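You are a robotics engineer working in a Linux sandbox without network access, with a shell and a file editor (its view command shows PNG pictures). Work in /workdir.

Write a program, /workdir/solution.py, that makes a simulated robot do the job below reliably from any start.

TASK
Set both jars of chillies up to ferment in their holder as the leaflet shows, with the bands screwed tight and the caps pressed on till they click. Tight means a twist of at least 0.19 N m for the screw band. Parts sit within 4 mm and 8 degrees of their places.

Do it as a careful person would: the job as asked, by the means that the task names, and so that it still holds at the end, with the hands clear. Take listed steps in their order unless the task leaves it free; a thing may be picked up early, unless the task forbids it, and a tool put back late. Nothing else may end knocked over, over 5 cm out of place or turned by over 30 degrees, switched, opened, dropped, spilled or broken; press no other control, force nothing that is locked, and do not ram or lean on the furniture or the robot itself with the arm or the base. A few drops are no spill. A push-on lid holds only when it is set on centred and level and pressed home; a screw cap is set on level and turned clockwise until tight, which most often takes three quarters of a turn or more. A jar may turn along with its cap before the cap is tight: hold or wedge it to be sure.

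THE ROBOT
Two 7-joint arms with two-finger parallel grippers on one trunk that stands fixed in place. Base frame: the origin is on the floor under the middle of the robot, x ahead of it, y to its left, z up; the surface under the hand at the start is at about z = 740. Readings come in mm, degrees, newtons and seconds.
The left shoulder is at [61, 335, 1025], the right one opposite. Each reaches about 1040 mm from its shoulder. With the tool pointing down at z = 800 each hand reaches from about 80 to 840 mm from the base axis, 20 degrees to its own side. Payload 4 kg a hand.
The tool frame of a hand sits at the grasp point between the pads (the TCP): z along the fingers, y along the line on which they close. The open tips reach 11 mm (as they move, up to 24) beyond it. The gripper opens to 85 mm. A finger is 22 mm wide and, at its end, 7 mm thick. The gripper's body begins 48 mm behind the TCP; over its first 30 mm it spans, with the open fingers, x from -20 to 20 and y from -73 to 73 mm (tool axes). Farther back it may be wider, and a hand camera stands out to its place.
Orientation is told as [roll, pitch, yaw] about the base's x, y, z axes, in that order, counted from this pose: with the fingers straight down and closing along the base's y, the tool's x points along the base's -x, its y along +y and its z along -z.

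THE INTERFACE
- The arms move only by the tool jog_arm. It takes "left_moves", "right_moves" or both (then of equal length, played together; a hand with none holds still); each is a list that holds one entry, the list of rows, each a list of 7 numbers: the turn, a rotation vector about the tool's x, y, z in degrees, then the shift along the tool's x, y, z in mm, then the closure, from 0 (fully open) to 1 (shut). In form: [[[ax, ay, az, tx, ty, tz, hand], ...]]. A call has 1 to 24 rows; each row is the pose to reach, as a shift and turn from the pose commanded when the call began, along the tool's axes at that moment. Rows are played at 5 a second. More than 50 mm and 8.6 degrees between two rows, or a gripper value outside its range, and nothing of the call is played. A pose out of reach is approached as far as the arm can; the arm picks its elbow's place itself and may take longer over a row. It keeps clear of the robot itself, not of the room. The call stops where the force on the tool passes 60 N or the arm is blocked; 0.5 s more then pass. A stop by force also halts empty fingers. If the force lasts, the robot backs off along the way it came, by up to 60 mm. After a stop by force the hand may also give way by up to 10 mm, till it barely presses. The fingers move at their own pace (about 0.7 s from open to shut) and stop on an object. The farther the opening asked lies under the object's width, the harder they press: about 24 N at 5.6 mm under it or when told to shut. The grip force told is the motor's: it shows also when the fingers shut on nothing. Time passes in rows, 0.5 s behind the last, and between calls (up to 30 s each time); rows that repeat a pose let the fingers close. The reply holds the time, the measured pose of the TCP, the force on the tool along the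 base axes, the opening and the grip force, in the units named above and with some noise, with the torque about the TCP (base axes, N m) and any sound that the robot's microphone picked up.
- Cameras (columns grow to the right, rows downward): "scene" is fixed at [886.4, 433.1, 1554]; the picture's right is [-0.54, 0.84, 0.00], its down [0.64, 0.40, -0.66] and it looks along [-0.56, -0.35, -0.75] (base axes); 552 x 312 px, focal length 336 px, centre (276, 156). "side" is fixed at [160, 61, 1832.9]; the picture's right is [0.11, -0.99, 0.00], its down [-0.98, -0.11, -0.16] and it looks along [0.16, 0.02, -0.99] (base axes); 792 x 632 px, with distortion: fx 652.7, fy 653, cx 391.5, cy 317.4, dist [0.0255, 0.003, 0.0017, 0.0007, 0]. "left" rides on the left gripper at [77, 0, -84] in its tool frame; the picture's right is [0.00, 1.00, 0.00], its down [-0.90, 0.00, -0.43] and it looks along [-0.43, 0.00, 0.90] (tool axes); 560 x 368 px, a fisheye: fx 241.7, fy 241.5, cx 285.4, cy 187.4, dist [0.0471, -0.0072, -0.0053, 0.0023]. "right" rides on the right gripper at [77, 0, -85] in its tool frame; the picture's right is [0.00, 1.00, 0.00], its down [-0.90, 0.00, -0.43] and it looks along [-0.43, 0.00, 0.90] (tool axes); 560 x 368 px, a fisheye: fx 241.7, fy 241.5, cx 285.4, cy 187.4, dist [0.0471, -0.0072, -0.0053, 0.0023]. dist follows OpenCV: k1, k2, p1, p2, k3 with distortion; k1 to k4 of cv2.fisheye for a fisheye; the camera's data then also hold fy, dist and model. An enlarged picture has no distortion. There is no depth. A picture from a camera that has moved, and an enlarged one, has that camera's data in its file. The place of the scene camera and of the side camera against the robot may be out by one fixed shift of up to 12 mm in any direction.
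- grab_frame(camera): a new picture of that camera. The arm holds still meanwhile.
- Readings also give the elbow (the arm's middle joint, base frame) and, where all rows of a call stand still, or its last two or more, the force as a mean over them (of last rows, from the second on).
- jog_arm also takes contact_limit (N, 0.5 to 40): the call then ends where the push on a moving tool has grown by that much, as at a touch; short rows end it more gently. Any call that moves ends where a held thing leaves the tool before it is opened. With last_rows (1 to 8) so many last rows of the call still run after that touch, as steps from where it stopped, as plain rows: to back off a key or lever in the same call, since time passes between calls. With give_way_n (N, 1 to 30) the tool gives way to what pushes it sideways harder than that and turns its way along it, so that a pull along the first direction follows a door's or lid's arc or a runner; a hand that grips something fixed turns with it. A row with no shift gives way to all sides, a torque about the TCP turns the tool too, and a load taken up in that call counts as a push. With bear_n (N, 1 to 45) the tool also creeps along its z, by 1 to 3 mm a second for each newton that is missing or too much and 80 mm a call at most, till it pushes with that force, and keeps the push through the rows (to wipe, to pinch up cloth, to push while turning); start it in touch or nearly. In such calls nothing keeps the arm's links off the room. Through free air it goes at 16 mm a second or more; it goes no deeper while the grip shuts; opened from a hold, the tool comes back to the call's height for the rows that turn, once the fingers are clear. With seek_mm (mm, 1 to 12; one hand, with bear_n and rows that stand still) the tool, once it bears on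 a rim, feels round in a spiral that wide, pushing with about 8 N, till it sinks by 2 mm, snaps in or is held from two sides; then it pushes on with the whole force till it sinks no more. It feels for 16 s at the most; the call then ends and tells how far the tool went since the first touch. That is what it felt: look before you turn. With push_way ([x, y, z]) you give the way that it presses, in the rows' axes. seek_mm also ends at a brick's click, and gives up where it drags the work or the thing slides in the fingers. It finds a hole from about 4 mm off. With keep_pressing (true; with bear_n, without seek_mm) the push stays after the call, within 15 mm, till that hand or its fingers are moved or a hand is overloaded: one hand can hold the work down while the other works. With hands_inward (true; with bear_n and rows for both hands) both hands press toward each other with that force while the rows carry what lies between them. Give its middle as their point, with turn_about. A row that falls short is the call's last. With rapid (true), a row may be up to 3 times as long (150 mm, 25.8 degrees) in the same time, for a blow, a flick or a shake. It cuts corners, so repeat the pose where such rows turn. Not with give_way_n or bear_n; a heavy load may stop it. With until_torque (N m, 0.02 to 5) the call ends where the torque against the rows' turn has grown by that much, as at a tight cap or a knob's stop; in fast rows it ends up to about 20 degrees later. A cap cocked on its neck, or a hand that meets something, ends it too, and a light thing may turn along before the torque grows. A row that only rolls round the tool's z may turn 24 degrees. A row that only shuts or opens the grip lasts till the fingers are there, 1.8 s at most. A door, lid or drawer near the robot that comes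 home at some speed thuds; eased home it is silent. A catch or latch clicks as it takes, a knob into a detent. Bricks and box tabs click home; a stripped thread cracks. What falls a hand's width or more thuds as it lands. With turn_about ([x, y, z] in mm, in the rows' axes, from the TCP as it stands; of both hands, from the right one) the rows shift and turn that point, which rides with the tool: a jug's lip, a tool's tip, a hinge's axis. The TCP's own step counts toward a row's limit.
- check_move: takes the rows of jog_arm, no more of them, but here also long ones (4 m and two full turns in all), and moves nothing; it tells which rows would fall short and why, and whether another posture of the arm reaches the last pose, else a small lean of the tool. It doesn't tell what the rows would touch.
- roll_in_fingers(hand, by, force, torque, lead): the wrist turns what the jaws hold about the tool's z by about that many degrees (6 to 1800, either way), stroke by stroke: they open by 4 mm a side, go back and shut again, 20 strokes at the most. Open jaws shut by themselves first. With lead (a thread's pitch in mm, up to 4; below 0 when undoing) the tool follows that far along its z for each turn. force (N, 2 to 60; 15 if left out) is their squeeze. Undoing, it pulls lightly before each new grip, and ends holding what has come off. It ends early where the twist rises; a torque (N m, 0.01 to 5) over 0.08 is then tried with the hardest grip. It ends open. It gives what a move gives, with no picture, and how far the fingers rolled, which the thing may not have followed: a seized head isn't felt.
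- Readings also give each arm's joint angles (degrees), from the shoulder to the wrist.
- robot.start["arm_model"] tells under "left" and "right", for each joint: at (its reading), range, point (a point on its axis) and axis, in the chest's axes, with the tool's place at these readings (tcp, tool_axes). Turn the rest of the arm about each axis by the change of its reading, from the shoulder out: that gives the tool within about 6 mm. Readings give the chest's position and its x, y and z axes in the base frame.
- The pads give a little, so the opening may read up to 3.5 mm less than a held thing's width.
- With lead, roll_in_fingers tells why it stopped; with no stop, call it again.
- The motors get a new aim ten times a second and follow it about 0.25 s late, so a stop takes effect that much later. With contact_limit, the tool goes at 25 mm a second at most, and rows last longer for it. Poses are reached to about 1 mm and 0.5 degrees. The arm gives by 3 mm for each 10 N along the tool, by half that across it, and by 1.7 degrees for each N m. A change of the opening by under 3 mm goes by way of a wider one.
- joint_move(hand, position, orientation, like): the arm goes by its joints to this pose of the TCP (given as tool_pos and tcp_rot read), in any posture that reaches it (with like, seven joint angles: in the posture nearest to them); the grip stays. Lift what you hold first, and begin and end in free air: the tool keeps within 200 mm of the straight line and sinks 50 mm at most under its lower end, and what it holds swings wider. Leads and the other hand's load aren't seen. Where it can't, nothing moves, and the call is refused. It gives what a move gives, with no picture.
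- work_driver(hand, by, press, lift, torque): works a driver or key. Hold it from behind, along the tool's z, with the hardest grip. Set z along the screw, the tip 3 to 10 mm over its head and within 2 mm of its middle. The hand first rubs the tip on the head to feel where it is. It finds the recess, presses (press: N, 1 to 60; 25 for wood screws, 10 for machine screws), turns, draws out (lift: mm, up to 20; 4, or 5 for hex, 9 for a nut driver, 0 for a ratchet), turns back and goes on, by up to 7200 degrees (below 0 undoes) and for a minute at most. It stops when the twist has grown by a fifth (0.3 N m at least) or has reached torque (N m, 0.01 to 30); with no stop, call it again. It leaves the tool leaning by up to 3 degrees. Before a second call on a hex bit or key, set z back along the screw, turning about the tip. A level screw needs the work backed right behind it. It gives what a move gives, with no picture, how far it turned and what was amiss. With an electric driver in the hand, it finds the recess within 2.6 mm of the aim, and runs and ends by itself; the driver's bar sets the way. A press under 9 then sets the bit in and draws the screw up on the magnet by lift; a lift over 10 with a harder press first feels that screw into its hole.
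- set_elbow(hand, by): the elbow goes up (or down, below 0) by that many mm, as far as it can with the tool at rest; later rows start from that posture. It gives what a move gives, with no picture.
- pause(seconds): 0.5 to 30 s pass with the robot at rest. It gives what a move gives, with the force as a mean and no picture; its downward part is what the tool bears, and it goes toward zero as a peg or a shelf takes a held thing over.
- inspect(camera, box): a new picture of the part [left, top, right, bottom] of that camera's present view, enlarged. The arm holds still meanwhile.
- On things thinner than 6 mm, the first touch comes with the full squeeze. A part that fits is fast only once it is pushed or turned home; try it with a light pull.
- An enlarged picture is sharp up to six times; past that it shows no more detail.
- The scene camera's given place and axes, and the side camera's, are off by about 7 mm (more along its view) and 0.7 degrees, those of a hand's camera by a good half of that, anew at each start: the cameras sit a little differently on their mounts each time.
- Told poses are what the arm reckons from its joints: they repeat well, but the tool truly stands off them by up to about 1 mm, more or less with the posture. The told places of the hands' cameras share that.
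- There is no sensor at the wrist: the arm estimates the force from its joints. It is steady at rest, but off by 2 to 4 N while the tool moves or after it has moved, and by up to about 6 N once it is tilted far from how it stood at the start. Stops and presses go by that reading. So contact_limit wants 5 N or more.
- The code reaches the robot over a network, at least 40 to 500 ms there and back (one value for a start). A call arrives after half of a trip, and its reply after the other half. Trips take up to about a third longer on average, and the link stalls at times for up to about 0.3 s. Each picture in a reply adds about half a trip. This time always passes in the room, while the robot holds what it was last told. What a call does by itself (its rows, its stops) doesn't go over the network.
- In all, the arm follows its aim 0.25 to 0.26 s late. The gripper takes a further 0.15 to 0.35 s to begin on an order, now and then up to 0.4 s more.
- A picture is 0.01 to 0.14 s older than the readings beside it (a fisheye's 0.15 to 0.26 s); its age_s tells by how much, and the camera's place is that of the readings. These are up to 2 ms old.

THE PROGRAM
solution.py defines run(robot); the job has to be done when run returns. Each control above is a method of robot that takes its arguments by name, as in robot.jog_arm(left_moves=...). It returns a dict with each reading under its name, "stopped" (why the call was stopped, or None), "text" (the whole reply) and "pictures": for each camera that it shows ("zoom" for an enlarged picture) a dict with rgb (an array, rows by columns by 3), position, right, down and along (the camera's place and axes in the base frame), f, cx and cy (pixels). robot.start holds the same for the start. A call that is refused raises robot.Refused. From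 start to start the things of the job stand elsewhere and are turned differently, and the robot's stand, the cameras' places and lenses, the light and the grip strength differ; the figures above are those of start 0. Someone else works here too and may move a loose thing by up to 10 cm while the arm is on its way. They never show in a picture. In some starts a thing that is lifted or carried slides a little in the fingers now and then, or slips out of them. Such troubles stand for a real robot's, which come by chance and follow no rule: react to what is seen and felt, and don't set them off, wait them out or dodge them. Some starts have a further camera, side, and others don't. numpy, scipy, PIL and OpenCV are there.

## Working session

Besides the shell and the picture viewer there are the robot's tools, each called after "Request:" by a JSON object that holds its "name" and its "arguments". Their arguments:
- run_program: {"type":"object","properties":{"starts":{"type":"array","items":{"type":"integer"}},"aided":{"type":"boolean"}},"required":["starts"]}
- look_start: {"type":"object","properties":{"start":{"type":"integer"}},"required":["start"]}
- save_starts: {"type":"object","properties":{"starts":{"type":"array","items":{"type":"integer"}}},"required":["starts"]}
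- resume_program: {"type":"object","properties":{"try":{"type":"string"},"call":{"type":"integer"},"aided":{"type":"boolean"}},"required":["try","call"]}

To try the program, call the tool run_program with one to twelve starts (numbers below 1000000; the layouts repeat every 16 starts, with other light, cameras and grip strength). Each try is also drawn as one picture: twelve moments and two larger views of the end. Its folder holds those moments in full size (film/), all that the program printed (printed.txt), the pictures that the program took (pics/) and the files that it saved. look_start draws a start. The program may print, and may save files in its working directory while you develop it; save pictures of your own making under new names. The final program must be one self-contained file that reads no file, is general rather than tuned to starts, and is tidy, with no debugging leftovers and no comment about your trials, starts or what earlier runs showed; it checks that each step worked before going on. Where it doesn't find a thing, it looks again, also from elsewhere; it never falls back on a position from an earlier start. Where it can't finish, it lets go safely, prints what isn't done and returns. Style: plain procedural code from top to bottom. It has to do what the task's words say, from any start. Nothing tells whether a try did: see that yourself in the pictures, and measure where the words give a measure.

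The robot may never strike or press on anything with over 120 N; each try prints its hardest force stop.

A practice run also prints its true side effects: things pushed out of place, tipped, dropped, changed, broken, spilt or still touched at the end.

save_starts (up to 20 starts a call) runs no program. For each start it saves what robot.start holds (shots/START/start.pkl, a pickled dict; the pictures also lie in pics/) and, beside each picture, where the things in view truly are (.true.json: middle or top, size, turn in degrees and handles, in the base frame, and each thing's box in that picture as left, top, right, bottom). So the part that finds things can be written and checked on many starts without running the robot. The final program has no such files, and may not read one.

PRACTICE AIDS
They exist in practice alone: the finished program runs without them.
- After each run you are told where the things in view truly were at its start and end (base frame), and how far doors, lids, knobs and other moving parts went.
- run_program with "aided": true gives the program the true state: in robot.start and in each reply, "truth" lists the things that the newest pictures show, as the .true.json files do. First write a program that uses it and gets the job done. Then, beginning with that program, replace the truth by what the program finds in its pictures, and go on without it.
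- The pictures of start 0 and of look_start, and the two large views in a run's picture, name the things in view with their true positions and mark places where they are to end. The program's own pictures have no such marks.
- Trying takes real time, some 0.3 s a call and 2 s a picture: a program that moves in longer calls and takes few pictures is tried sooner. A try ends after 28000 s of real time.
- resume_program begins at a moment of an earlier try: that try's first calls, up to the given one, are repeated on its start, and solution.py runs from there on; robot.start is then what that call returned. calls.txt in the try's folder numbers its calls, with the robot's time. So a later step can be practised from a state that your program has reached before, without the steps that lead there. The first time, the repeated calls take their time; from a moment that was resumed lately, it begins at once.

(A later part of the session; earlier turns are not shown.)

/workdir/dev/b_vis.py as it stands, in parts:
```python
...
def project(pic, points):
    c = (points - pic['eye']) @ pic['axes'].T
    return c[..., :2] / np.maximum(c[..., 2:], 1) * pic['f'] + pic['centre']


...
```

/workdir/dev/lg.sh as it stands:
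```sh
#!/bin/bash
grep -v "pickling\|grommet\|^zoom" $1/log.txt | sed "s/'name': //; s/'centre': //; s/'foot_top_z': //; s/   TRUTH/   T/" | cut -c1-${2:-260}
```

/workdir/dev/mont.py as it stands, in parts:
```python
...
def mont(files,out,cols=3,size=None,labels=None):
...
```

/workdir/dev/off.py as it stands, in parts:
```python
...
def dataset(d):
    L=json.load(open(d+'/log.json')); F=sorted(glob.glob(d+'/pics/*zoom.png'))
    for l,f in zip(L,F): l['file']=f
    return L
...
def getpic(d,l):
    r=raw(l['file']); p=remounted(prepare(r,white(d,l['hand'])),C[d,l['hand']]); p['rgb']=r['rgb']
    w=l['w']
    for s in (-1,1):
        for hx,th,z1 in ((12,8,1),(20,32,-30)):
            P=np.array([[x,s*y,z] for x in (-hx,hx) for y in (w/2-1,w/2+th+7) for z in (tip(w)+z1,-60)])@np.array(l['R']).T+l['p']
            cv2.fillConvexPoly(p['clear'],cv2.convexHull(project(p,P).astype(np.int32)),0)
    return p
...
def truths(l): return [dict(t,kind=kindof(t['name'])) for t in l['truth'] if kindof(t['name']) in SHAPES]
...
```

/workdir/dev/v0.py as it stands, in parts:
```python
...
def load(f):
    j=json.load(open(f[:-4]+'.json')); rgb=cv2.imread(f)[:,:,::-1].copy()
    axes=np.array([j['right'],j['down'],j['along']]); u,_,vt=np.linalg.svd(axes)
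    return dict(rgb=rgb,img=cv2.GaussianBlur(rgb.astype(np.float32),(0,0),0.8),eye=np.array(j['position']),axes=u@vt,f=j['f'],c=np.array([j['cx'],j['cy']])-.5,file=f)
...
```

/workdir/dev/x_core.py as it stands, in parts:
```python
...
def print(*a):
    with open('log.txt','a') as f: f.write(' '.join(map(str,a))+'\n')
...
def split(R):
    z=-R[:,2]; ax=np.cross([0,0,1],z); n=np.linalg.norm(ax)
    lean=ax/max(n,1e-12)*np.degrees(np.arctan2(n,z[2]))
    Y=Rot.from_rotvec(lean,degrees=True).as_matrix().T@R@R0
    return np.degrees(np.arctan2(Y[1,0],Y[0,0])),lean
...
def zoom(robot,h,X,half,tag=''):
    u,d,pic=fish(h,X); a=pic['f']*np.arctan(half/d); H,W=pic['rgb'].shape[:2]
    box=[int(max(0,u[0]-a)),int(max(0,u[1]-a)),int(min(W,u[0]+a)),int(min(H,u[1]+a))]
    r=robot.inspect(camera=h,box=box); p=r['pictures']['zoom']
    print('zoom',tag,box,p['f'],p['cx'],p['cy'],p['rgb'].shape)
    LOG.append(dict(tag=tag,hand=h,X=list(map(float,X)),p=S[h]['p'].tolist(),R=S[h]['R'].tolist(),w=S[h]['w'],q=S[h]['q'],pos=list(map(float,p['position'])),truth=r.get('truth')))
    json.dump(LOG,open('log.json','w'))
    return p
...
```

```bash
cd /workdir; python3 - <<'E'
import pickle,numpy as np
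for s in range(16):
    st=pickle.load(open(f'shots/{s}/start.pkl','rb'))
    p=st['pictures']['left']; q=st['pictures']['right']
    print(s,p.get('model'),p['rgb'].shape,round(p['f']),round(p['cx']),round(p['cy']),np.round(p['dist'],3),(np.array(p['position'])-st['left_tool_pos']).round(),np.round(p['along'],2),q.get('model'),round(q['f']),st['left_tool_pos'],st['right_tool_pos'],st['left_joint angles'][6],st['right_joint angles'][6])
print(st['arm_model']['left'])
E
dev/lg.sh runs/008_start30 330 | grep -n "" | sed -n '/bottom of band/,$p' | grep -v "FIT\|   T " | cut -c1-300 | tail -42
```

```text
0 fisheye (368, 560, 3) 242 285 187 [ 0.047 -0.007 -0.005  0.002] [-77.   1.  85.] [ 0.43 -0.   -0.9 ] fisheye 242 [462.6, 373.1, 1100.5] [373.7, -50.8, 1073.6] -166.8 136.0
1 fisheye (368, 560, 3) 242 285 187 [ 0.047 -0.007 -0.005  0.002] [-76.   0.  84.] [ 0.43  0.   -0.9 ] fisheye 242 [442.1, 126.5, 1046.7] [482.4, -251.8, 1051.2] 143.0 139.2
2 fisheye (368, 560, 3) 242 285 187 [ 0.047 -0.007 -0.005  0.002] [-76.  -0.  84.] [ 0.43  0.   -0.9 ] fisheye 242 [483.5, 248.3, 1041.8] [526.7, -134.4, 1016.3] 155.6 141.2
3 fisheye (368, 560, 3) 242 285 187 [ 0.047 -0.007 -0.005  0.002] [-76.  -1.  82.] [ 0.43  0.   -0.9 ] fisheye 242 [521.7, 348.2, 996.3] [535.8, -90.1, 1008.3] -151.7 142.3
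4 fisheye (368, 560, 3) 242 285 187 [ 0.047 -0.007 -0.005  0.002] [-76.  -0.  85.] [ 0.43  0.   -0.9 ] fisheye 242 [473.5, 266.8, 1019.0] [447.1, -108.2, 1080.2] 163.4 142.1
5 fisheye (368, 560, 3) 242 285 187 [ 0.047 -0.007 -0.005  0.002] [-77.   1.  85.] [ 0.43 -0.   -0.9 ] fisheye 242 [452.1, 301.5, 1044.2] [374.7, -29.0, 1004.7] -156.3 134.8
6 fisheye (368, 560, 3) 242 285 187 [ 0.047 -0.007 -0.005  0.002] [-76.  -0.  84.] [ 0.43  0.   -0.9 ] fisheye 242 [430.2, 162.2, 1098.1] [458.7, -291.8, 1059.7] 144.4 130.9
7 fisheye (368, 560, 3) 242 285 187 [ 0.047 -0.007 -0.005  0.002] [-77.   1.  84.] [ 0.43  0.   -0.9 ] fisheye 242 [515.5, 170.9, 1041.2] [474.1, -265.7, 1020.9] 141.9 140.4
8 fisheye (368, 560, 3) 242 285 187 [ 0.047 -0.007 -0.005  0.002] [-77.   1.  84.] [ 0.43 -0.   -0.9 ] fisheye 242 [525.7, 136.1, 1029.7] [492.4, -229.0, 1019.1] 140.7 140.1
9 fisheye (368, 560, 3) 242 285 187 [ 0.047 -0.007 -0.005  0.002] [-77.  -1.  85.] [ 0.43  0.   -0.9 ] fisheye 242 [517.6, 164.8, 1038.9] [510.4, -186.4, 1014.4] 144.4 142.7
10 fisheye (368, 560, 3) 242 285 187 [ 0.047 -0.007 -0.005  0.002] [-77.   1.  84.] [ 0.43  0.   -0.9 ] fisheye 242 [521.4, 156.4, 1026.5] [484.3, -247.1, 1030.5] 145.6 140.0
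11 fisheye (368, 560, 3) 242 285 187 [ 0.047 -0.007 -0.005  0.002] [-76.  -0.  84.] [ 0.43  0.   -0.9 ] fisheye 242 [515.8, 170.1, 1042.3] [480.0, -255.5, 1000.0] 141.8 137.8
12 fisheye (368, 560, 3) 242 285 187 [ 0.047 -0.007 -0.005  0.002] [-77.  -1.  85.] [ 0.43 -0.   -0.9 ] fisheye 242 [455.5, 62.5, 1105.4] [450.6, -304.0, 1067.0] 140.0 140.9
13 fisheye (368, 560, 3) 242 285 187 [ 0.047 -0.007 -0.005  0.002] [-77.  -1.  85.] [ 0.43  0.   -0.9 ] fisheye 242 [459.1, 291.2, 1057.0] [451.2, -87.9, 1084.2] 128.5 141.0
14 fisheye (368, 560, 3) 242 285 187 [ 0.047 -0.007 -0.005  0.002] [-77.  -1.  84.] [ 0.43  0.   -0.9 ] fisheye 242 [429.2, 164.0, 1057.5] [412.8, -202.2, 1104.1] 146.4 144.2
15 fisheye (368, 560, 3) 242 285 187 [ 0.047 -0.007 -0.005  0.002] [-76.  -0.  85.] [ 0.43 -0.   -0.9 ] fisheye 242 [488.1, 239.0, 1067.3] [409.3, -209.1, 1099.8] 158.9 140.1
{'at': [-8.48, 20.24, -29.69, 80.54, 9.93, 81.8, 158.88], 'range': [[-175.0, 175.0], [-126.0, 126.0], [-175.0, 175.0], [2.0, 145.0], [-175.0, 175.0], [-117.0, 117.0], [-175.0, 175.0]], 'point': [[60.0, 330.0, -128.4], [59.2, 335.3, 0.0], [130.3, 352.4, 197.4], [200.2, 357.2, 395.9], [390.5, 277.0, 367.3], [488.3, 239.1, 352.2], [488.2, 238.8, 184.8]], 'axis': [[0.0, 0.0, -1.0], [-0.1474, 0.9891, 0.0], [0.3422, 0.051, 0.9382], [0.3316, 0.9277, -0.1714], [0.9235, -0.3563, -0.1423], [0.3599, 0.933, -0.0007], [0.0, -0.0007, -1.0]], 'slides': [False, False, False, False, False, False, False], 'tcp': [488.2, 238.7, 42.7], 'tool_axes': [[-1.0, -0.0005, 0.0], [-0.0005, 1.0, -0.0007], [0.0, -0.0007, -1.0]]}
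132:go [569.3 163.8 932.3] left [569.6 163.7 932.3] yaw -90.0 [ 0.  -0.1] q7 -103.3 F [-1.3, -1.1, 7.6] T [0.03, 0.19, -0.01] w 30.8 40.8 t 182.2 
133:bottom of cup at [  0.31  -0.58 101.89]
134:go [569.6 163.7 932.3] left [570.2 163.7 932. ] yaw -90.0 [ 0.  -0.1] q7 -103.2 F [-2.8, -1.0, 15.5] T [0.11, 0.41, -0.01] w 30.8 40.7 t 184.6 
135:bottom of cup at [  0.91  -0.58 101.59]
136:go [570.2 163.7 932. ] left [570.6 163.6 931.8] yaw -90.0 [ 0.  -0.3] q7 -103.2 F [-2.9, 0.1, 23.5] T [0.12, 0.56, 0.04] w 30.8 40.5 t 186.9 
137:bottom of cup at [  1.55  -0.68 101.39]
141:go [570.6 163.6 931.8] left [570.8 163.3 932.1] yaw -90.0 [-0.1 -0.3] q7 -103.2 F [1.6, -1.8, -1.0] T [0.05, 0.22, 0.1] w 38.1 0.2 t 189.3 
142:go [ 570.6  163.6 1001.8] left [569.9 164.1 985.4] yaw -90.0 [-0.   0.1] q7 -103.5 F [0.5, 0.3, -0.6] T [-0.11, 0.08, -0.04] w 38.1 0.1 t 190.7 
147:go [ 569.9  164.1 1000. ] left [569.6 163.9 999.9] yaw -90.0 [ 0. -0.] q7 -103.6 F [0.2, 2.0, 0.2] T [-0.44, -0.05, -0.12] w 38.1 0.0 t 191.8 
148:go [ 672.   83. 1000.] left [672.4  83.  999.7] yaw -90.0 [ 0. -0.] q7 -109.6 F [0.0, 1.4, -1.6] T [-0.54, -0.06, 0.05] w 85.1 0.1 t 193.2 
149:go [672.  83. 861.] left [672.3  83.1 861. ] yaw -89.9 [-0.   0.2] q7 -107.8 F [-1.9, -0.6, -0.5] T [-0.08, -0.4, 0.04] w 44.0 0.2 t 195.0 
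151:go [670.7  81.2 816.5] left [671.1  81.4 815.7] yaw -89.9 [-0.1 -0. ] q7 -107.5 F [-0.7, 1.0, -1.8] T [-0.37, -0.25, -0.12] w 44.0 0.3 t 196.1 
152:go [670.7  81.2 799.5] left [670.8  81.2 799.9] yaw -89.9 [-0.2 -0.1] q7 -107.3 F [-1.2, 1.5, -1.4] T [-0.36, -0.2, -0.03] w 44.0 0.0 t 196.8 
153:go [670.8  81.2 799.6] left [670.6  81.1 799.9] yaw -89.9 [-0.2 -0. ] q7 -107.3 F [-1.6, 1.2, -1.9] T [-0.27, -0.22, -0.05] w 21.3 40.5 t 198.6 
154:go [670.8  81.2 829.6] left [670.9  81.1 830.6] yaw -89.9 [-0.2 -0.1] q7 -107.5 F [0.5, 0.5, -1.3] T [-0.14, 0.1, -0.09] w 21.3 39.9 t 199.6 
155:go [ 670.8   81.2 1030. ] left [ 670.5   79.7 1029. ] yaw -90.0 [-0.1 -0. ] q7 -110.7 F [-0.4, 0.8, -0.5] T [-0.12, -0.01, -0.1] w 21.3 41.0 t 202.0 
157:go [ 569.9  162.5 1030. ] left [ 569.2  162.  1030.3] yaw -90.0 [0.1 0. ] q7 -103.6 F [0.4, -0.9, 1.0] T [-0.13, -0.14, 0.22] w 21.3 41.1 t 203.9 
158:go [569.9 162.5 989.7] left [570.4 162.5 991. ] yaw -90.0 [ 0. -0.] q7 -103.2 F [1.3, 2.0, -1.9] T [-0.42, 0.25, 0.17] w 21.3 40.5 t 204.7 
160:go [570.1 162.5 966.1] left [570.1 162.2 966.3] yaw -90.0 [0.1 0.1] q7 -103.0 F [-0.3, 0.9, 0.2] T [-0.32, 0.07, 0.01] w 21.3 41.0 t 207.8 
165:bottom of bell at [  0.09  -0.25 152.61]
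166:go [570.1 162.4 966.1] left [571.  162.9 966.4] yaw -90.0 [0.1 0.1] q7 -102.9 F [-0.4, 1.1, -0.1] T [-0.33, -0.01, 0.0] w 28.0 0.1 t 209.8 
167:go [ 570.1  162.4 1036.1] left [ 570.3  163.2 1036.9] yaw -90.0 [0.1 0. ] q7 -103.5 F [-1.4, 0.9, -1.8] T [-0.24, -0.36, 0.03] w 28.0 0.1 t 211.2 
173:go [ 570.1  162.7 1000. ] left [ 569.9  162.3 1000.7] yaw -90.0 [-0.   0.1] q7 -103.8 F [-1.1, 1.4, -0.6] T [-0.37, -0.16, 0.05] w 28.0 0.0 t 212.2 
174:go [ 419.  459. 1000.] left [420.2 458.9 999. ] yaw -90.1 [ 0. -0.] q7 -65.1 F [1.9, 1.7, -1.8] T [-0.44, 0.37, 0.08] w 85.1 0.0 t 215.1 
175:go [419. 459. 837.] left [419.9 459.6 836.5] yaw -90.0 [-0.   0.1] q7 -58.3 F [1.3, 2.2, -0.5] T [-0.48, 0.17, 0.01] w 61.3 0.2 t 216.6 
177:go [418.2 457.7 792.3] left [418.7 457.2 792. ] yaw -90.0 [-0.   0.1] q7 -56.0 F [-0.3, 2.0, 0.0] T [-0.4, -0.01, 0.06] w 61.3 0.0 t 217.6 
178:go [418.2 457.7 774.8] left [418.7 457.9 774.7] yaw -90.0 [-0.   0.1] q7 -55.0 F [-0.7, 0.7, 0.0] T [-0.25, 0.04, 0.13] w 61.3 0.0 t 218.4 
179:go [418.3 457.8 774.7] left [418.9 458.  775.1] yaw -90.0 [ 0. -0.] q7 -55.0 F [0.0, -0.1, -0.1] T [-0.13, 0.1, 0.12] w 38.9 40.9 t 220.3 
180:go [418.3 457.8 804.7] left [418.8 457.6 804.7] yaw -90.0 [ 0.  -0.1] q7 -56.3 F [-0.5, 0.0, -2.5] T [-0.18, 0.05, 0.02] w 38.9 40.4 t 221.3 
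181:go [ 418.5  457.7 1030. ] left [ 418.3  457.3 1030.2] yaw -90.1 [-0.  -0.1] q7 -65.6 F [-1.3, -1.1, -0.1] T [0.08, -0.13, 0.06] w 38.9 40.2 t 223.2 
183:go [ 569.8  162.9 1030. ] left [ 569.   164.2 1030.3] yaw -90.1 [-0.  -0.1] q7 -103.5 F [0.8, -0.6, 0.1] T [0.09, 0.11, -0.02] w 38.9 40.9 t 226.3 
184:go [569.8 162.9 963.8] left [569.5 162.3 964. ] yaw -90.1 [-0.  -0.1] q7 -103.9 F [-0.7, 1.4, 0.0] T [-0.31, -0.23, -0.01] w 38.9 40.6 t 228.0 
186:go [569.7 162.7 938.8] left [570.7 162.7 954.9] yaw -90.0 [ 0.  -0.6] q7 -103.8 F [-0.3, -0.4, 1.1] T [-0.03, -0.01, 0.01] w 38.9 41.2 t 230.0 ["stopped in row 6 (left hand): the force on the tool changed by as much as was asked; the commanded pose now lies on the row's line, as far along as the
192:bottom of cap at [  1.13  -0.23 168.12]
193:go [570.7 162.7 954.9] left [570.2 162.9 946.3] yaw -90.0 [ 0.1 -0.2] q7 -103.8 F [-1.0, 1.7, 8.2] T [-0.11, -0.03, 0.11] w 38.9 40.5 t 232.5 ['heard: snap']
194:bottom of cap at [  0.46   0.01 159.52]
195:go [570.2 162.9 946.3] left [570.3 162.9 946.2] yaw -90.0 [ 0.  -0.4] q7 -103.7 F [-1.4, 0.7, 13.6] T [-0.01, 0.12, 0.11] w 38.9 40.8 t 234.8 
196:bottom of cap at [  0.64  -0.03 159.42]
197:go [570.3 162.9 946.2] left [571.6 162.4 945.7] yaw -90.0 [-0.2 -0.8] q7 -103.5 F [-2.6, 1.6, 26.5] T [-0.13, 0.28, 0.05] w 38.9 40.9 t 237.2 
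198:bottom of cap at [  2.12  -0.62 158.92]
204:go [571.6 162.4 945.7] left [571.6 162.4 946. ] yaw -90.0 [-0.2 -0.8] q7 -103.6 F [0.3, -0.1, 0.0] T [-0.07, 0.03, 0.08] w 44.8 0.1 t 239.7 
205:go [ 571.6  162.4 1015.7] left [570.1 162.2 998.7] yaw -90.0 [-0.1 -0.1] q7 -103.9 F [0.1, -0.5, -0.6] T [-0.03, 0.04, 0.02] w 44.8 0.1 t 241.0 
```

```bash
cd /workdir; dev/lg.sh runs/011_start30 330 | cut -c1-250 | head -40
```

```text
go [569.1 163.3 871.8] left [569.1 163.3 871.8] yaw -160.3 [-0.1  0.1] q7 -44.0 F [0.5, 1.6, -0.5] T [-0.3, 0.06, 0.15] w 72.5 0.0 t 165.8 
go [569.6 163.2 896.8] left [570.3 162.7 896.8] yaw -60.0 [0.  0.1] q7 -130.0 F [0.3, 0.8, -0.7] T [-0.27, 0.07, -0.03] w 72.5 0.0 t 168.9 
go [569.8 163.  896.8] left [570.2 162.9 896.8] yaw -60.0 [0.  0.1] q7 -129.9 F [0.8, 0.6, -1.2] T [-0.22, 0.11, 0.05] w 41.7 0.0 t 170.7 
go [569.6 163.2 881.8] left [570.1 163.1 889.9] yaw -60.0 [0.  0.1] q7 -129.8 F [-0.3, 1.4, 0.7] T [-0.27, -0.05, 0.07] w 41.7 0.1 t 172.3 ["stopped in row 6 (left hand): the force on the tool changed by as much as was asked; the commanded pose now l
   T {'red chilli jar', [571.0, 164.0, 812.0], 'yaw': 145.0, 'tilt': 0, [762.0, 862.0]}
   T {'screw band', [571.0, 164.0, 860.0], 'yaw': 175.0, 'tilt': 0, [851.0, 868.0]}
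go [570.1 163.1 889.9] left [571.3 162.4 889. ] yaw -60.1 [-0.2 -0.1] q7 -129.4 F [-4.4, 2.4, 23.4] T [-0.58, 0.43, 0.0] w 43.7 3.6 t 175.3 
   T {'red chilli jar', [571.0, 164.0, 812.0], 'yaw': 145.0, 'tilt': 0, [762.0, 862.0]}
   T {'screw band', [571.0, 164.0, 860.0], 'yaw': 175.0, 'tilt': 0, [851.0, 868.0]}
go [571.3 162.4 889. ] left [571.2 159.6 889. ] yaw -83.5 [-0.7 -0.1] q7 -109.1 F [-2.0, -1.8, 19.1] T [-0.34, 0.47, -0.04] w 41.7 4.1 t 177.2 
   T {'red chilli jar', [571.0, 166.0, 812.0], 'yaw': 138.0, 'tilt': 0, [762.0, 862.0]}
   T {'screw band', [571.0, 166.0, 860.0], 'yaw': 167.0, 'tilt': 0, [851.0, 868.0]}
go [571.2 159.6 889. ] left [570.1 158.9 886.8] yaw -108.1 [-0.8 -0.4] q7 -88.1 F [-5.9, -3.1, 21.0] T [-0.35, 0.24, 0.08] w 43.1 7.2 t 179.5 
   T {'red chilli jar', [571.0, 166.0, 812.0], 'yaw': 138.0, 'tilt': 0, [762.0, 862.0]}
   T {'screw band', [571.0, 166.0, 860.0], 'yaw': 167.0, 'tilt': 0, [851.0, 868.0]}
go [570.1 158.9 886.8] left [568.1 159.1 887. ] yaw -131.6 [-0.6  0.1] q7 -68.0 F [-6.8, -2.1, 19.7] T [-0.25, 0.58, 0.28] w 43.1 6.7 t 181.4 
   T {'red chilli jar', [571.0, 166.0, 812.0], 'yaw': 124.0, 'tilt': 0, [762.0, 862.0]}
   T {'screw band', [571.0, 166.0, 860.0], 'yaw': 152.0, 'tilt': 0, [851.0, 868.0]}
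go [568.1 159.1 887. ] left [568.1 158.7 886.3] yaw -131.9 [-0.6  0.2] q7 -67.7 F [-9.6, -0.9, 29.7] T [-0.2, 0.7, 0.16] w 44.5 11.6 t 183.9 
   T {'red chilli jar', [571.0, 166.0, 812.0], 'yaw': 124.0, 'tilt': 0, [762.0, 862.0]}
   T {'screw band', [571.0, 166.0, 860.0], 'yaw': 152.0, 'tilt': 0, [851.0, 868.0]}
go [568.1 158.7 886.3] left [567.1 160.5 886.3] yaw -155.6 [-0.6  0.3] q7 -47.2 F [-11.5, 2.0, 29.1] T [-0.33, 0.61, 0.38] w 44.8 12.2 t 185.7 
   T {'red chilli jar', [572.0, 166.0, 812.0], 'yaw': 123.0, 'tilt': 0, [762.0, 862.0]}
   T {'screw band', [572.0, 166.0, 860.0], 'yaw': 149.0, 'tilt': 0, [851.0, 868.0]}
go [567.1 160.5 886.3] left [569.1 160.8 885.6] yaw -179.8 [ 0.  -0.2] q7 -27.0 F [-9.5, 0.8, 28.8] T [0.17, 0.15, 0.03] w 44.0 9.9 t 187.6 
   T {'red chilli jar', [571.0, 166.0, 812.0], 'yaw': 123.0, 'tilt': 0, [762.0, 862.0]}
   T {'screw band', [572.0, 166.0, 860.0], 'yaw': 148.0, 'tilt': 0, [851.0, 868.0]}
go [569.1 160.8 885.6] left [571.  164.8 882.9] yaw -203.4 [ 0.3 -0.7] q7 -6.7 F [-5.7, 6.3, 29.1] T [-0.07, 0.25, 0.24] w 45.1 11.7 t 189.5 
   T {'red chilli jar', [572.0, 166.0, 812.0], 'yaw': 122.0, 'tilt': 0, [762.0, 862.0]}
   T {'screw band', [572.0, 165.0, 860.0], 'yaw': 148.0, 'tilt': 0, [851.0, 868.0]}
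go [571.  164.8 882.9] left [571.1 164.4 882.4] yaw -203.5 [ 0.1 -0.7] q7 -6.6 F [-9.0, 8.6, 40.8] T [-0.16, 0.39, 0.18] w 46.5 16.7 t 191.9 
   T {'red chilli jar', [572.0, 165.0, 812.0], 'yaw': 122.0, 'tilt': 0, [762.0, 862.0]}
   T {'screw band', [572.0, 165.0, 860.0], 'yaw': 148.0, 'tilt': 0, [851.0, 868.0]}
go [571.1 164.4 882.4] left [572.6 163.1 882.2] yaw -227.4 [-0.  -0.7] q7 14.0 F [-6.7, 4.9, 37.1] T [-0.22, 0.27, 0.22] w 47.9 16.7 t 194.3 
   T {'red chilli jar', [572.0, 165.0, 812.0], 'yaw': 113.0, 'tilt': 0, [762.0, 862.0]}
   T {'screw band', [572.0, 165.0, 860.0], 'yaw': 139.0, 'tilt': 0, [851.0, 868.0]}
go [572.6 163.1 882.2] left [571.9 162.2 882.6] yaw -251.3 [ 0.  -0.6] q7 34.4 F [-9.6, 6.2, 39.3] T [-0.49, 0.0, 0.17] w 47.6 16.3 t 196.7 
   T {'red chilli jar', [572.0, 165.0, 812.0], 'yaw': 92.0, 'tilt': 0, [762.0, 862.0]}
   T {'screw band', [572.0, 165.0, 860.0], 'yaw': 117.0, 'tilt': 0, [851.0, 868.0]}
go [571.9 162.2 882.6] left [571.2 162.2 882.6] yaw -275.1 [-0.1 -0.7] q7 55.0 F [-8.2, 3.1, 40.0] T [0.32, 0.33, 0.41] w 47.9 17.8 t 198.6 
```

```bash
cd /workdir; dev/lg.sh runs/011_start30 330 | sed 's/T {.red chilli jar.,/J/; s/T {.screw band.,/B/' | awk '/^ *[JB] /{printf " %s%s", $1, $6; next}{printf "\n%s",substr($0,1,230)}' | sed -n '16,60p' | sed 's/^go \[[^]]*\] left//'; echo; echo ==== 010;  dev/lg.sh runs/010_start30 330 | sed 's/T {.red chilli jar.,/J/; s/T {.screw band.,/B/' | awk '/^ *[JB] /{printf " %s%s", $1, $6; next}{printf "\n%s",substr($0,1,200)}' | sed 's/^go \[[^]]*\] left//' | tail -42
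```

```text
 [571.9 162.2 882.6] yaw -251.3 [ 0.  -0.6] q7 34.4 F [-9.6, 6.2, 39.3] T [-0.49, 0.0, 0.17] w 47.6 16.3 t 196.7  J92.0, B117.0,
 [571.2 162.2 882.6] yaw -275.1 [-0.1 -0.7] q7 55.0 F [-8.2, 3.1, 40.0] T [0.32, 0.33, 0.41] w 47.9 17.8 t 198.6  J70.0, B95.0,
 [570.9 163.  884.6] yaw -276.0 [-0.1  0. ] q7 56.3 F [1.5, 0.4, 3.1] T [0.12, -0.01, -0.12] w 44.5 0.1 t 201.7  J70.0, B95.0,
 [570.3 161.4 923.6] yaw -276.0 [-0.2  0.1] q7 57.8 F [-0.9, 1.0, 0.1] T [-0.24, -0.11, -0.05] w 41.2 0.0 t 202.8 ['stopped in row 1 (left hand): the held thing left the tool; the commanded pose is now t J72.0, B97.0,
==== 010

 [570.1 164.3 875.4] yaw -286.9 [-0.2 -0. ] q7 60.1 F [0.6, 0.8, 8.3] T [-0.08, 0.26, -0.02] w 55.2 38.3 t 121.2 
 [569.7 163.  875. ] yaw -319.9 [ 0.3 -0.2] q7 89.1 F [2.4, 3.1, 6.1] T [-0.03, 0.24, 0.08] w 55.2 38.4 t 122.7  J157.0, B174.0,
 [569.6 163.2 875.1] yaw -319.9 [ 0.2 -0.1] q7 89.1 F [1.6, -0.1, -0.2] T [-0.09, 0.26, 0.0] w 72.5 0.1 t 124.8 
 [568.1 161.9 877.3] yaw -320.5 [ 0.2 -0.1] q7 89.4 F [2.8, 0.6, -0.6] T [-0.22, 0.44, 0.03] w 72.5 0.1 t 125.5 
 [569.  162.  875.1] yaw -127.7 [-0.2 -0.1] q7 -75.6 F [2.3, 0.0, -0.6] T [-0.25, 0.34, 0.07] w 72.5 0.0 t 130.9 
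 [569.5 163.3 874.8] yaw -79.8 [ 0. -0.] q7 -116.7 F [1.0, -0.4, -0.1] T [-0.08, 0.32, 0.06] w 72.5 0.0 t 132.8 
 [570.2 162.8 874.9] yaw -79.8 [-0.1  0.1] q7 -116.6 F [1.8, -0.8, -0.2] T [-0.05, 0.44, 0.14] w 55.2 40.4 t 134.6 
 [570.6 164.8 873. ] yaw -278.1 [ 0.2 -0. ] q7 54.2 F [-1.0, 3.7, 5.8] T [-0.21, -0.04, 0.16] w 55.2 40.9 t 140.4 
 [570.5 163.6 872.9] yaw -320.0 [ 0.3 -0.4] q7 90.8 F [2.2, 3.6, 6.9] T [0.25, 0.14, -0.04] w 55.2 41.3 t 142.2  J154.0, B-66.0,
 [570.6 163.8 872.9] yaw -320.0 [ 0.2 -0.4] q7 90.9 F [1.3, -1.3, -1.3] T [0.17, 0.16, -0.1] w 72.5 0.1 t 144.2 
 [568.2 160.5 873.6] yaw -320.5 [-0.1  0. ] q7 91.3 F [-0.4, -0.9, -1.4] T [0.14, -0.05, -0.13] w 72.5 0.1 t 145.0 
 [568.7 162.4 872.7] yaw -121.1 [-0.4  0. ] q7 -78.7 F [-0.3, 0.4, -0.6] T [-0.29, 0.12, -0.03] w 72.5 0.0 t 150.3 
 [568.9 163.4 872.6] yaw -79.8 [-0.2  0.1] q7 -113.4 F [-0.7, 0.1, -1.9] T [-0.35, -0.13, 0.05] w 72.5 0.1 t 151.9 
 [569.3 163.4 872.9] yaw -79.8 [-0.2  0.1] q7 -113.3 F [0.7, 0.9, -1.9] T [-0.49, 0.07, 0.03] w 55.2 40.0 t 154.0 
 [570.3 164.1 871.9] yaw -199.6 [ 0.1 -0. ] q7 -11.0 F [-2.5, 1.9, 6.5] T [0.07, -0.05, 0.07] w 55.2 40.9 t 158.1  J145.0, B175.0,
 [570.3 164.1 871.9] yaw -199.6 [ 0.1 -0. ] q7 -11.1 F [-1.3, -0.5, -1.7] T [-0.13, -0.19, -0.02] w 72.5 0.1 t 160.2 
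 [568.9 163.  872.7] yaw -199.6 [ 0.1 -0.1] q7 -11.2 F [-1.4, -0.2, -2.1] T [-0.07, -0.17, -0.05] w 72.5 0.1 t 160.9 
 [569.7 162.9 872.2] yaw -160.2 [-0.2  0. ] q7 -44.0 F [0.4, 0.8, -1.4] T [-0.15, 0.03, 0.08] w 72.5 0.1 t 162.5 
 [569.3 163.4 872. ] yaw -160.3 [-0.1  0.1] q7 -44.0 F [-0.1, 1.5, -0.8] T [-0.26, 0.03, 0.14] w 56.8 40.4 t 164.2 
 [569.3 163.4 872. ] yaw -160.3 [-0.1  0.1] q7 -44.0 F [-0.3, 1.6, -0.6] T [-0.28, 0.01, 0.15] w 56.8 40.2 t 165.6  J145.0, B175.0,
 [569.1 164.9 872. ] yaw -160.3 [-0.3  0.1] q7 -43.7 F [-1.3, -0.6, -0.4] T [-0.24, -0.09, 0.12] w 56.8 40.0 t 167.0  J145.0, B175.0,
 [569.1 165.4 871.9] yaw -160.4 [-0.7  0.1] q7 -43.2 F [-0.7, -3.7, -1.1] T [-0.29, 0.02, 0.11] w 56.8 39.9 t 168.5  J145.0, B175.0,
 [569.4 165.9 872.1] yaw -160.4 [-0.9  0. ] q7 -43.0 F [-0.6, -4.7, -0.5] T [-0.32, 0.03, 0.15] w 56.8 40.3 t 169.9  J145.0, B175.0,
 [569.8 167.2 872.6] yaw -168.0 [-1. -0.] q7 -36.4 F [0.7, -3.9, -1.2] T [-0.25, -0.1, 0.07] w 56.8 40.6 t 171.3  J138.0, B168.0,
 [569.9 167.4 872.6] yaw -176.1 [-1.  -0.1] q7 -29.4 F [0.2, -3.4, -0.4] T [-0.45, -0.13, 0.14] w 56.8 40.2 t 172.8  J129.0, B160.0,
 [569.3 167.  872.5] yaw -184.1 [-1.   0.1] q7 -22.5 F [0.0, -3.7, 0.1] T [-0.56, -0.01, 0.17] w 56.8 40.4 t 174.2  J121.0, B152.0,
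 [569.2 167.2 872.4] yaw -192.1 [-1.  -0.1] q7 -15.8 F [0.1, -4.2, 0.1] T [-0.57, 0.06, 0.11] w 56.8 40.4 t 175.7  J114.0, B144.0,
 [569.4 167.3 872.4] yaw -200.2 [-0.8  0.2] q7 -8.9 F [-0.8, -2.2, -0.2] T [-0.5, 0.17, -0.1] w 56.8 40.2 t 177.1  J106.0, B136.0,
 [569.4 168.  872.4] yaw -200.3 [-1.3  0.2] q7 -8.4 F [0.6, -5.3, -0.8] T [-0.71, 0.22, -0.12] w 56.8 40.0 t 178.5  J106.0, B136.0,
 [568.9 168.5 872.4] yaw -208.2 [-1.3  0.3] q7 -1.5 F [-1.9, -7.3, 0.4] T [-0.45, 0.25, -0.12] w 56.8 40.2 t 180.0  J98.0, B128.0,
 [568.9 168.3 872.4] yaw -216.3 [-1.1  0.5] q7 4.4 F [-0.7, -6.7, 0.1] T [-0.47, 0.43, -0.03] w 56.8 40.2 t 181.4  J90.0, B120.0,
 [568.9 168.8 872.6] yaw -224.3 [-0.8  0.6] q7 11.3 F [-1.5, -4.9, 0.9] T [-0.42, 0.17, 0.02] w 56.3 40.4 t 182.9  J82.0, B112.0,
 [569.5 164.4 872. ] yaw -224.1 [0.3 0.1] q7 9.8 F [-0.9, 1.7, 2.1] T [0.15, -0.06, 0.0] w 56.3 40.1 t 184.4  J82.0, B112.0,
 [569.6 162.9 871.7] yaw -224.2 [-0.2  0.2] q7 10.0 F [1.1, 1.1, -1.9] T [-0.37, 0.17, 0.05] w 72.5 0.0 t 186.3  J82.0, B113.0,
```

```bash
cd /workdir; python3 - <<'E'
import json,numpy as np,glob
L=json.load(open('runs/005_start1/log.json')); F=sorted(glob.glob('runs/005_start1/pics/*zoom.json'))
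for l,f in list(zip(L,F))[:18]:
    j=json.load(open(f)); print(l['tag'],l['hand'],np.round(l['X']),np.round(l['p']),np.round(np.array(l['R'])[:,0],2),np.round(np.array(l['R'])[:,2],2),round(j['f']),np.round(j['along'],2))
E
dev/lg.sh runs/012_start30 330 | sed 's/T {.red chilli jar.,/J/; s/T {.screw band.,/B/' | awk '/^ *[JB] /{printf " %s%s", $1, $6; next}{printf "\n%s",substr($0,1,200)}' | sed 's/^go \[[^]]*\] left//' | tail -34 | sed 's/.*yaw/yaw/; s/q7.*T \[/T [/' | paste - - | cut -c1-200; ls runs/005_start1/*.txt runs/005_start1/*.png
```

```text
first left [520.  60. 780.] [ 451.  100. 1100.] [-0.  1.  0.] [ 0.01  0.   -1.  ] 336 [ 0.01 -0.43 -0.9 ]
calib left [520.  10. 780.] [ 519.   46. 1006.] [-0.  1.  0.] [-0.01  0.   -1.  ] 696 [-0.   -0.43 -0.9 ]
calib left [520.  10. 780.] [520.   9. 907.] [-0.  1. -0.] [ 0. -0. -1.] 447 [ 0.   -0.43 -0.9 ]
calib left [520.  10. 780.] [520.  11. 908.] [ 1.   -0.01  0.  ] [ 0.  0. -1.] 452 [-0.43  0.   -0.9 ]
calib left [520.  10. 780.] [520.   9. 906.] [ 0. -1.  0.] [ 0. -0. -1.] 451 [-0.    0.43 -0.9 ]
calib left [520.  10. 780.] [ 519.  -26. 1006.] [-0. -1.  0.] [ 0. -0. -1.] 696 [ 0.    0.43 -0.9 ]
calib left [520.  10. 780.] [477.  11. 925.] [0.94 0.   0.34] [ 0.34  0.   -0.94] 510 [-0.1 -0.  -1. ]
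survey left [470. 110. 755.] [ 470.   88. 1066.] [0.01 1.   0.  ] [ 0.  0. -1.] 401 [-0.   -0.43 -0.9 ]
survey left [470. 310. 755.] [ 469.  289. 1066.] [-0.01  1.   -0.  ] [ 0. -0. -1.] 401 [ 0.   -0.43 -0.9 ]
pickling weight left [544. 380. 763.] [543. 380. 885.] [ 0. -1.  0.] [-0. -0. -1.] 1202 [-0.    0.43 -0.9 ]
red chilli jar left [363. 358. 800.] [363. 358. 930.] [ 0. -1.  0.] [ 0. -0. -1.] 814 [-0.    0.43 -0.9 ]
screw band left [507. 287. 758.] [508. 288. 885.] [-0.   -1.   -0.01] [-0.    0.01 -1.  ] 1222 [-0.    0.44 -0.9 ]
airlock cup left [342. 201. 783.] [341. 201. 886.] [ 0.    1.   -0.01] [ 0.01 -0.01 -1.  ] 1107 [ 0.   -0.44 -0.9 ]
airlock bell left [581. 147. 768.] [582. 147. 883.] [-0.  1.  0.] [-0.01  0.   -1.  ] 1168 [-0.   -0.43 -0.9 ]
airlock cap left [305. 139. 754.] [305. 139. 885.] [-0.  1.  0.] [ 0.  0. -1.] 1247 [ 0.   -0.43 -0.9 ]
grommet lid left [413. 102. 762.] [413. 101. 884.] [0.01 1.   0.  ] [-0.  0. -1.] 1200 [-0.   -0.43 -0.9 ]
calib right [520.  10. 780.] [ 520.   46. 1006.] [-0.  1. -0.] [ 0. -0. -1.] 696 [ 0.   -0.43 -0.9 ]
calib right [520.  10. 780.] [520.  11. 905.] [-0.  1. -0.] [ 0. -0. -1.] 448 [ 0.   -0.43 -0.9 ]
yaw -170.0 [-0.1  0.1] T [-0.13, 0.22, -0.13] w 55.2 40.8 t 189.6  J145.0, B175.0,	yaw -171.0 [-0.   0.1] T [-0.19, 0.17, 0.25] w 55.2 40.1 t 190.9 
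     right T [0.06, -0.01, -0.03] [0.0, -52.0, -0.4] J144.0, B174.0,	yaw -172.5 [-0.   0.1] T [-0.33, 0.37, 0.32] w 55.2 40.8 t 192.1 
     right T [0.07, -0.07, -0.16] [0.1, -52.0, -0.6] J144.0, B173.0,	yaw -173.6 [-0.   0.1] T [-0.25, 0.27, 0.42] w 55.2 40.3 t 193.4 
     right T [-0.03, 0.0, -0.15] [0.1, -52.0, -0.8] J144.0, B172.0,	yaw -174.8 [-0.   0.1] T [-0.07, 0.06, 0.63] w 55.2 40.4 t 194.6 
     right T [-0.1, 0.15, -0.29] [0.1, -51.9, -0.9] J144.0, B170.0,	yaw -176.3 [-0.   0.1] T [-0.64, 0.05, 0.47] w 55.2 40.4 t 195.9 
     right T [0.51, -0.13, -0.07] [0.1, -51.9, -1.2] J144.0, B169.0,	yaw -177.6 [ 0. -0.] T [-0.14, -0.34, 0.79] w 55.2 40.7 t 197.1 
     right T [-0.02, 0.13, -0.37] [0.1, -51.9, -1.3] J143.0, B168.0,	yaw -178.7 [ 0. -0.] T [-0.03, -0.24, 0.81] w 55.2 40.5 t 198.4 
     right T [0.14, 0.11, -0.43] [0.1, -51.9, -1.3] J142.0, B166.0,	yaw -181.2 [0.1 0.1] T [0.05, -0.09, 0.42] w 55.2 40.0 t 199.7 
     right T [0.02, 0.02, -0.03] [-0.2, -51.8, -0.4] J140.0, B164.0,	yaw -182.4 [0.1 0.1] T [-0.01, 0.07, 0.32] w 55.2 40.1 t 201.0 
     right T [0.06, -0.05, 0.04] [-0.2, -51.8, -0.4] J139.0, B163.0,	yaw -184.1 [0.3 0.2] T [-0.2, 0.01, 0.26] w 55.2 40.3 t 202.2 
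     right T [0.33, 0.09, 0.07] [-0.2, -51.8, -0.4] J137.0, B161.0,	yaw -187.4 [0.2 0.2] T [-0.07, -0.07, 0.62] w 55.2 40.2 t 203.5 
     right T [0.35, 0.2, -0.39] [-0.1, -51.9, -1.2] J134.0, B158.0,	yaw -190.9 [0.  0.2] T [-0.12, 0.01, 1.13] w 55.2 40.8 t 204.7 
     right T [0.16, 0.2, -0.8] [0.7, -52.1, -2.3] J132.0, B155.0,	yaw -194.8 [0.1 0.3] T [-0.08, -0.05, 1.18] w 55.7 40.9 t 205.9 
     right T [0.38, 0.12, -0.73] [0.8, -52.0, -2.5] J132.0, B153.0,	yaw -199.3 [-0.2 -0.2] T [-0.15, 0.12, 0.85] w 56.3 40.8 t 207.2 
     right T [0.66, -0.04, -0.44] [0.8, -52.0, -2.2] J132.0, B153.0,	yaw -203.5 [-0.1 -0.2] T [-0.45, 0.2, 0.7] w 56.8 40.6 t 208.4 
     right T [0.78, -0.1, -0.31] [0.9, -51.8, -2.0] J132.0, B153.0,	yaw -207.7 [-0.1 -0.2] T [-0.08, 0.02, 0.56] w 56.8 41.3 t 209.7 
     right T [0.51, 0.09, -0.24] [0.7, -51.9, -1.7] J133.0, B154.0,	yaw -208.7 [-0.2 -0.1] T [-0.07, -0.2, -0.04] w 72.0 0.1 t 211.3  J134.0, B155.0,
runs/005_start1/calls.txt
runs/005_start1/film.png
runs/005_start1/log.txt
runs/005_start1/printed.txt
```

```bash
cd /workdir; cat > /tmp/j.py <<'E'
exec(open('dev/off.py').read())
ims=[];lab=[]
for d in sorted({k[0] for k in C}):
    for l in dataset(d):
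        p=None
        for t in truths(l):
            if t['kind'] in('bell','cup') and t['tilt']>60:
                p=p or getpic(d,l)
                c=np.array(t['centre'],float); u=project(p,c).round().astype(int); h=int(45*p['f']/np.linalg.norm(p['eye']-c))
                if u.min()<25 or u.max()>535: continue
                im=np.pad(p['rgb'],((h,h),(h,h),(0,0)))[u[1]:u[1]+2*h,u[0]:u[0]+2*h]
                ims.append(np.ascontiguousarray(im)); lab.append('%s %s %s'%(d.split('start')[1],l['tag'],(p['eye']-c).round()))
mont(ims,'/tmp/m.png',6,260,lab)
E
python3 /tmp/j.py
```

```text
(no output)
```

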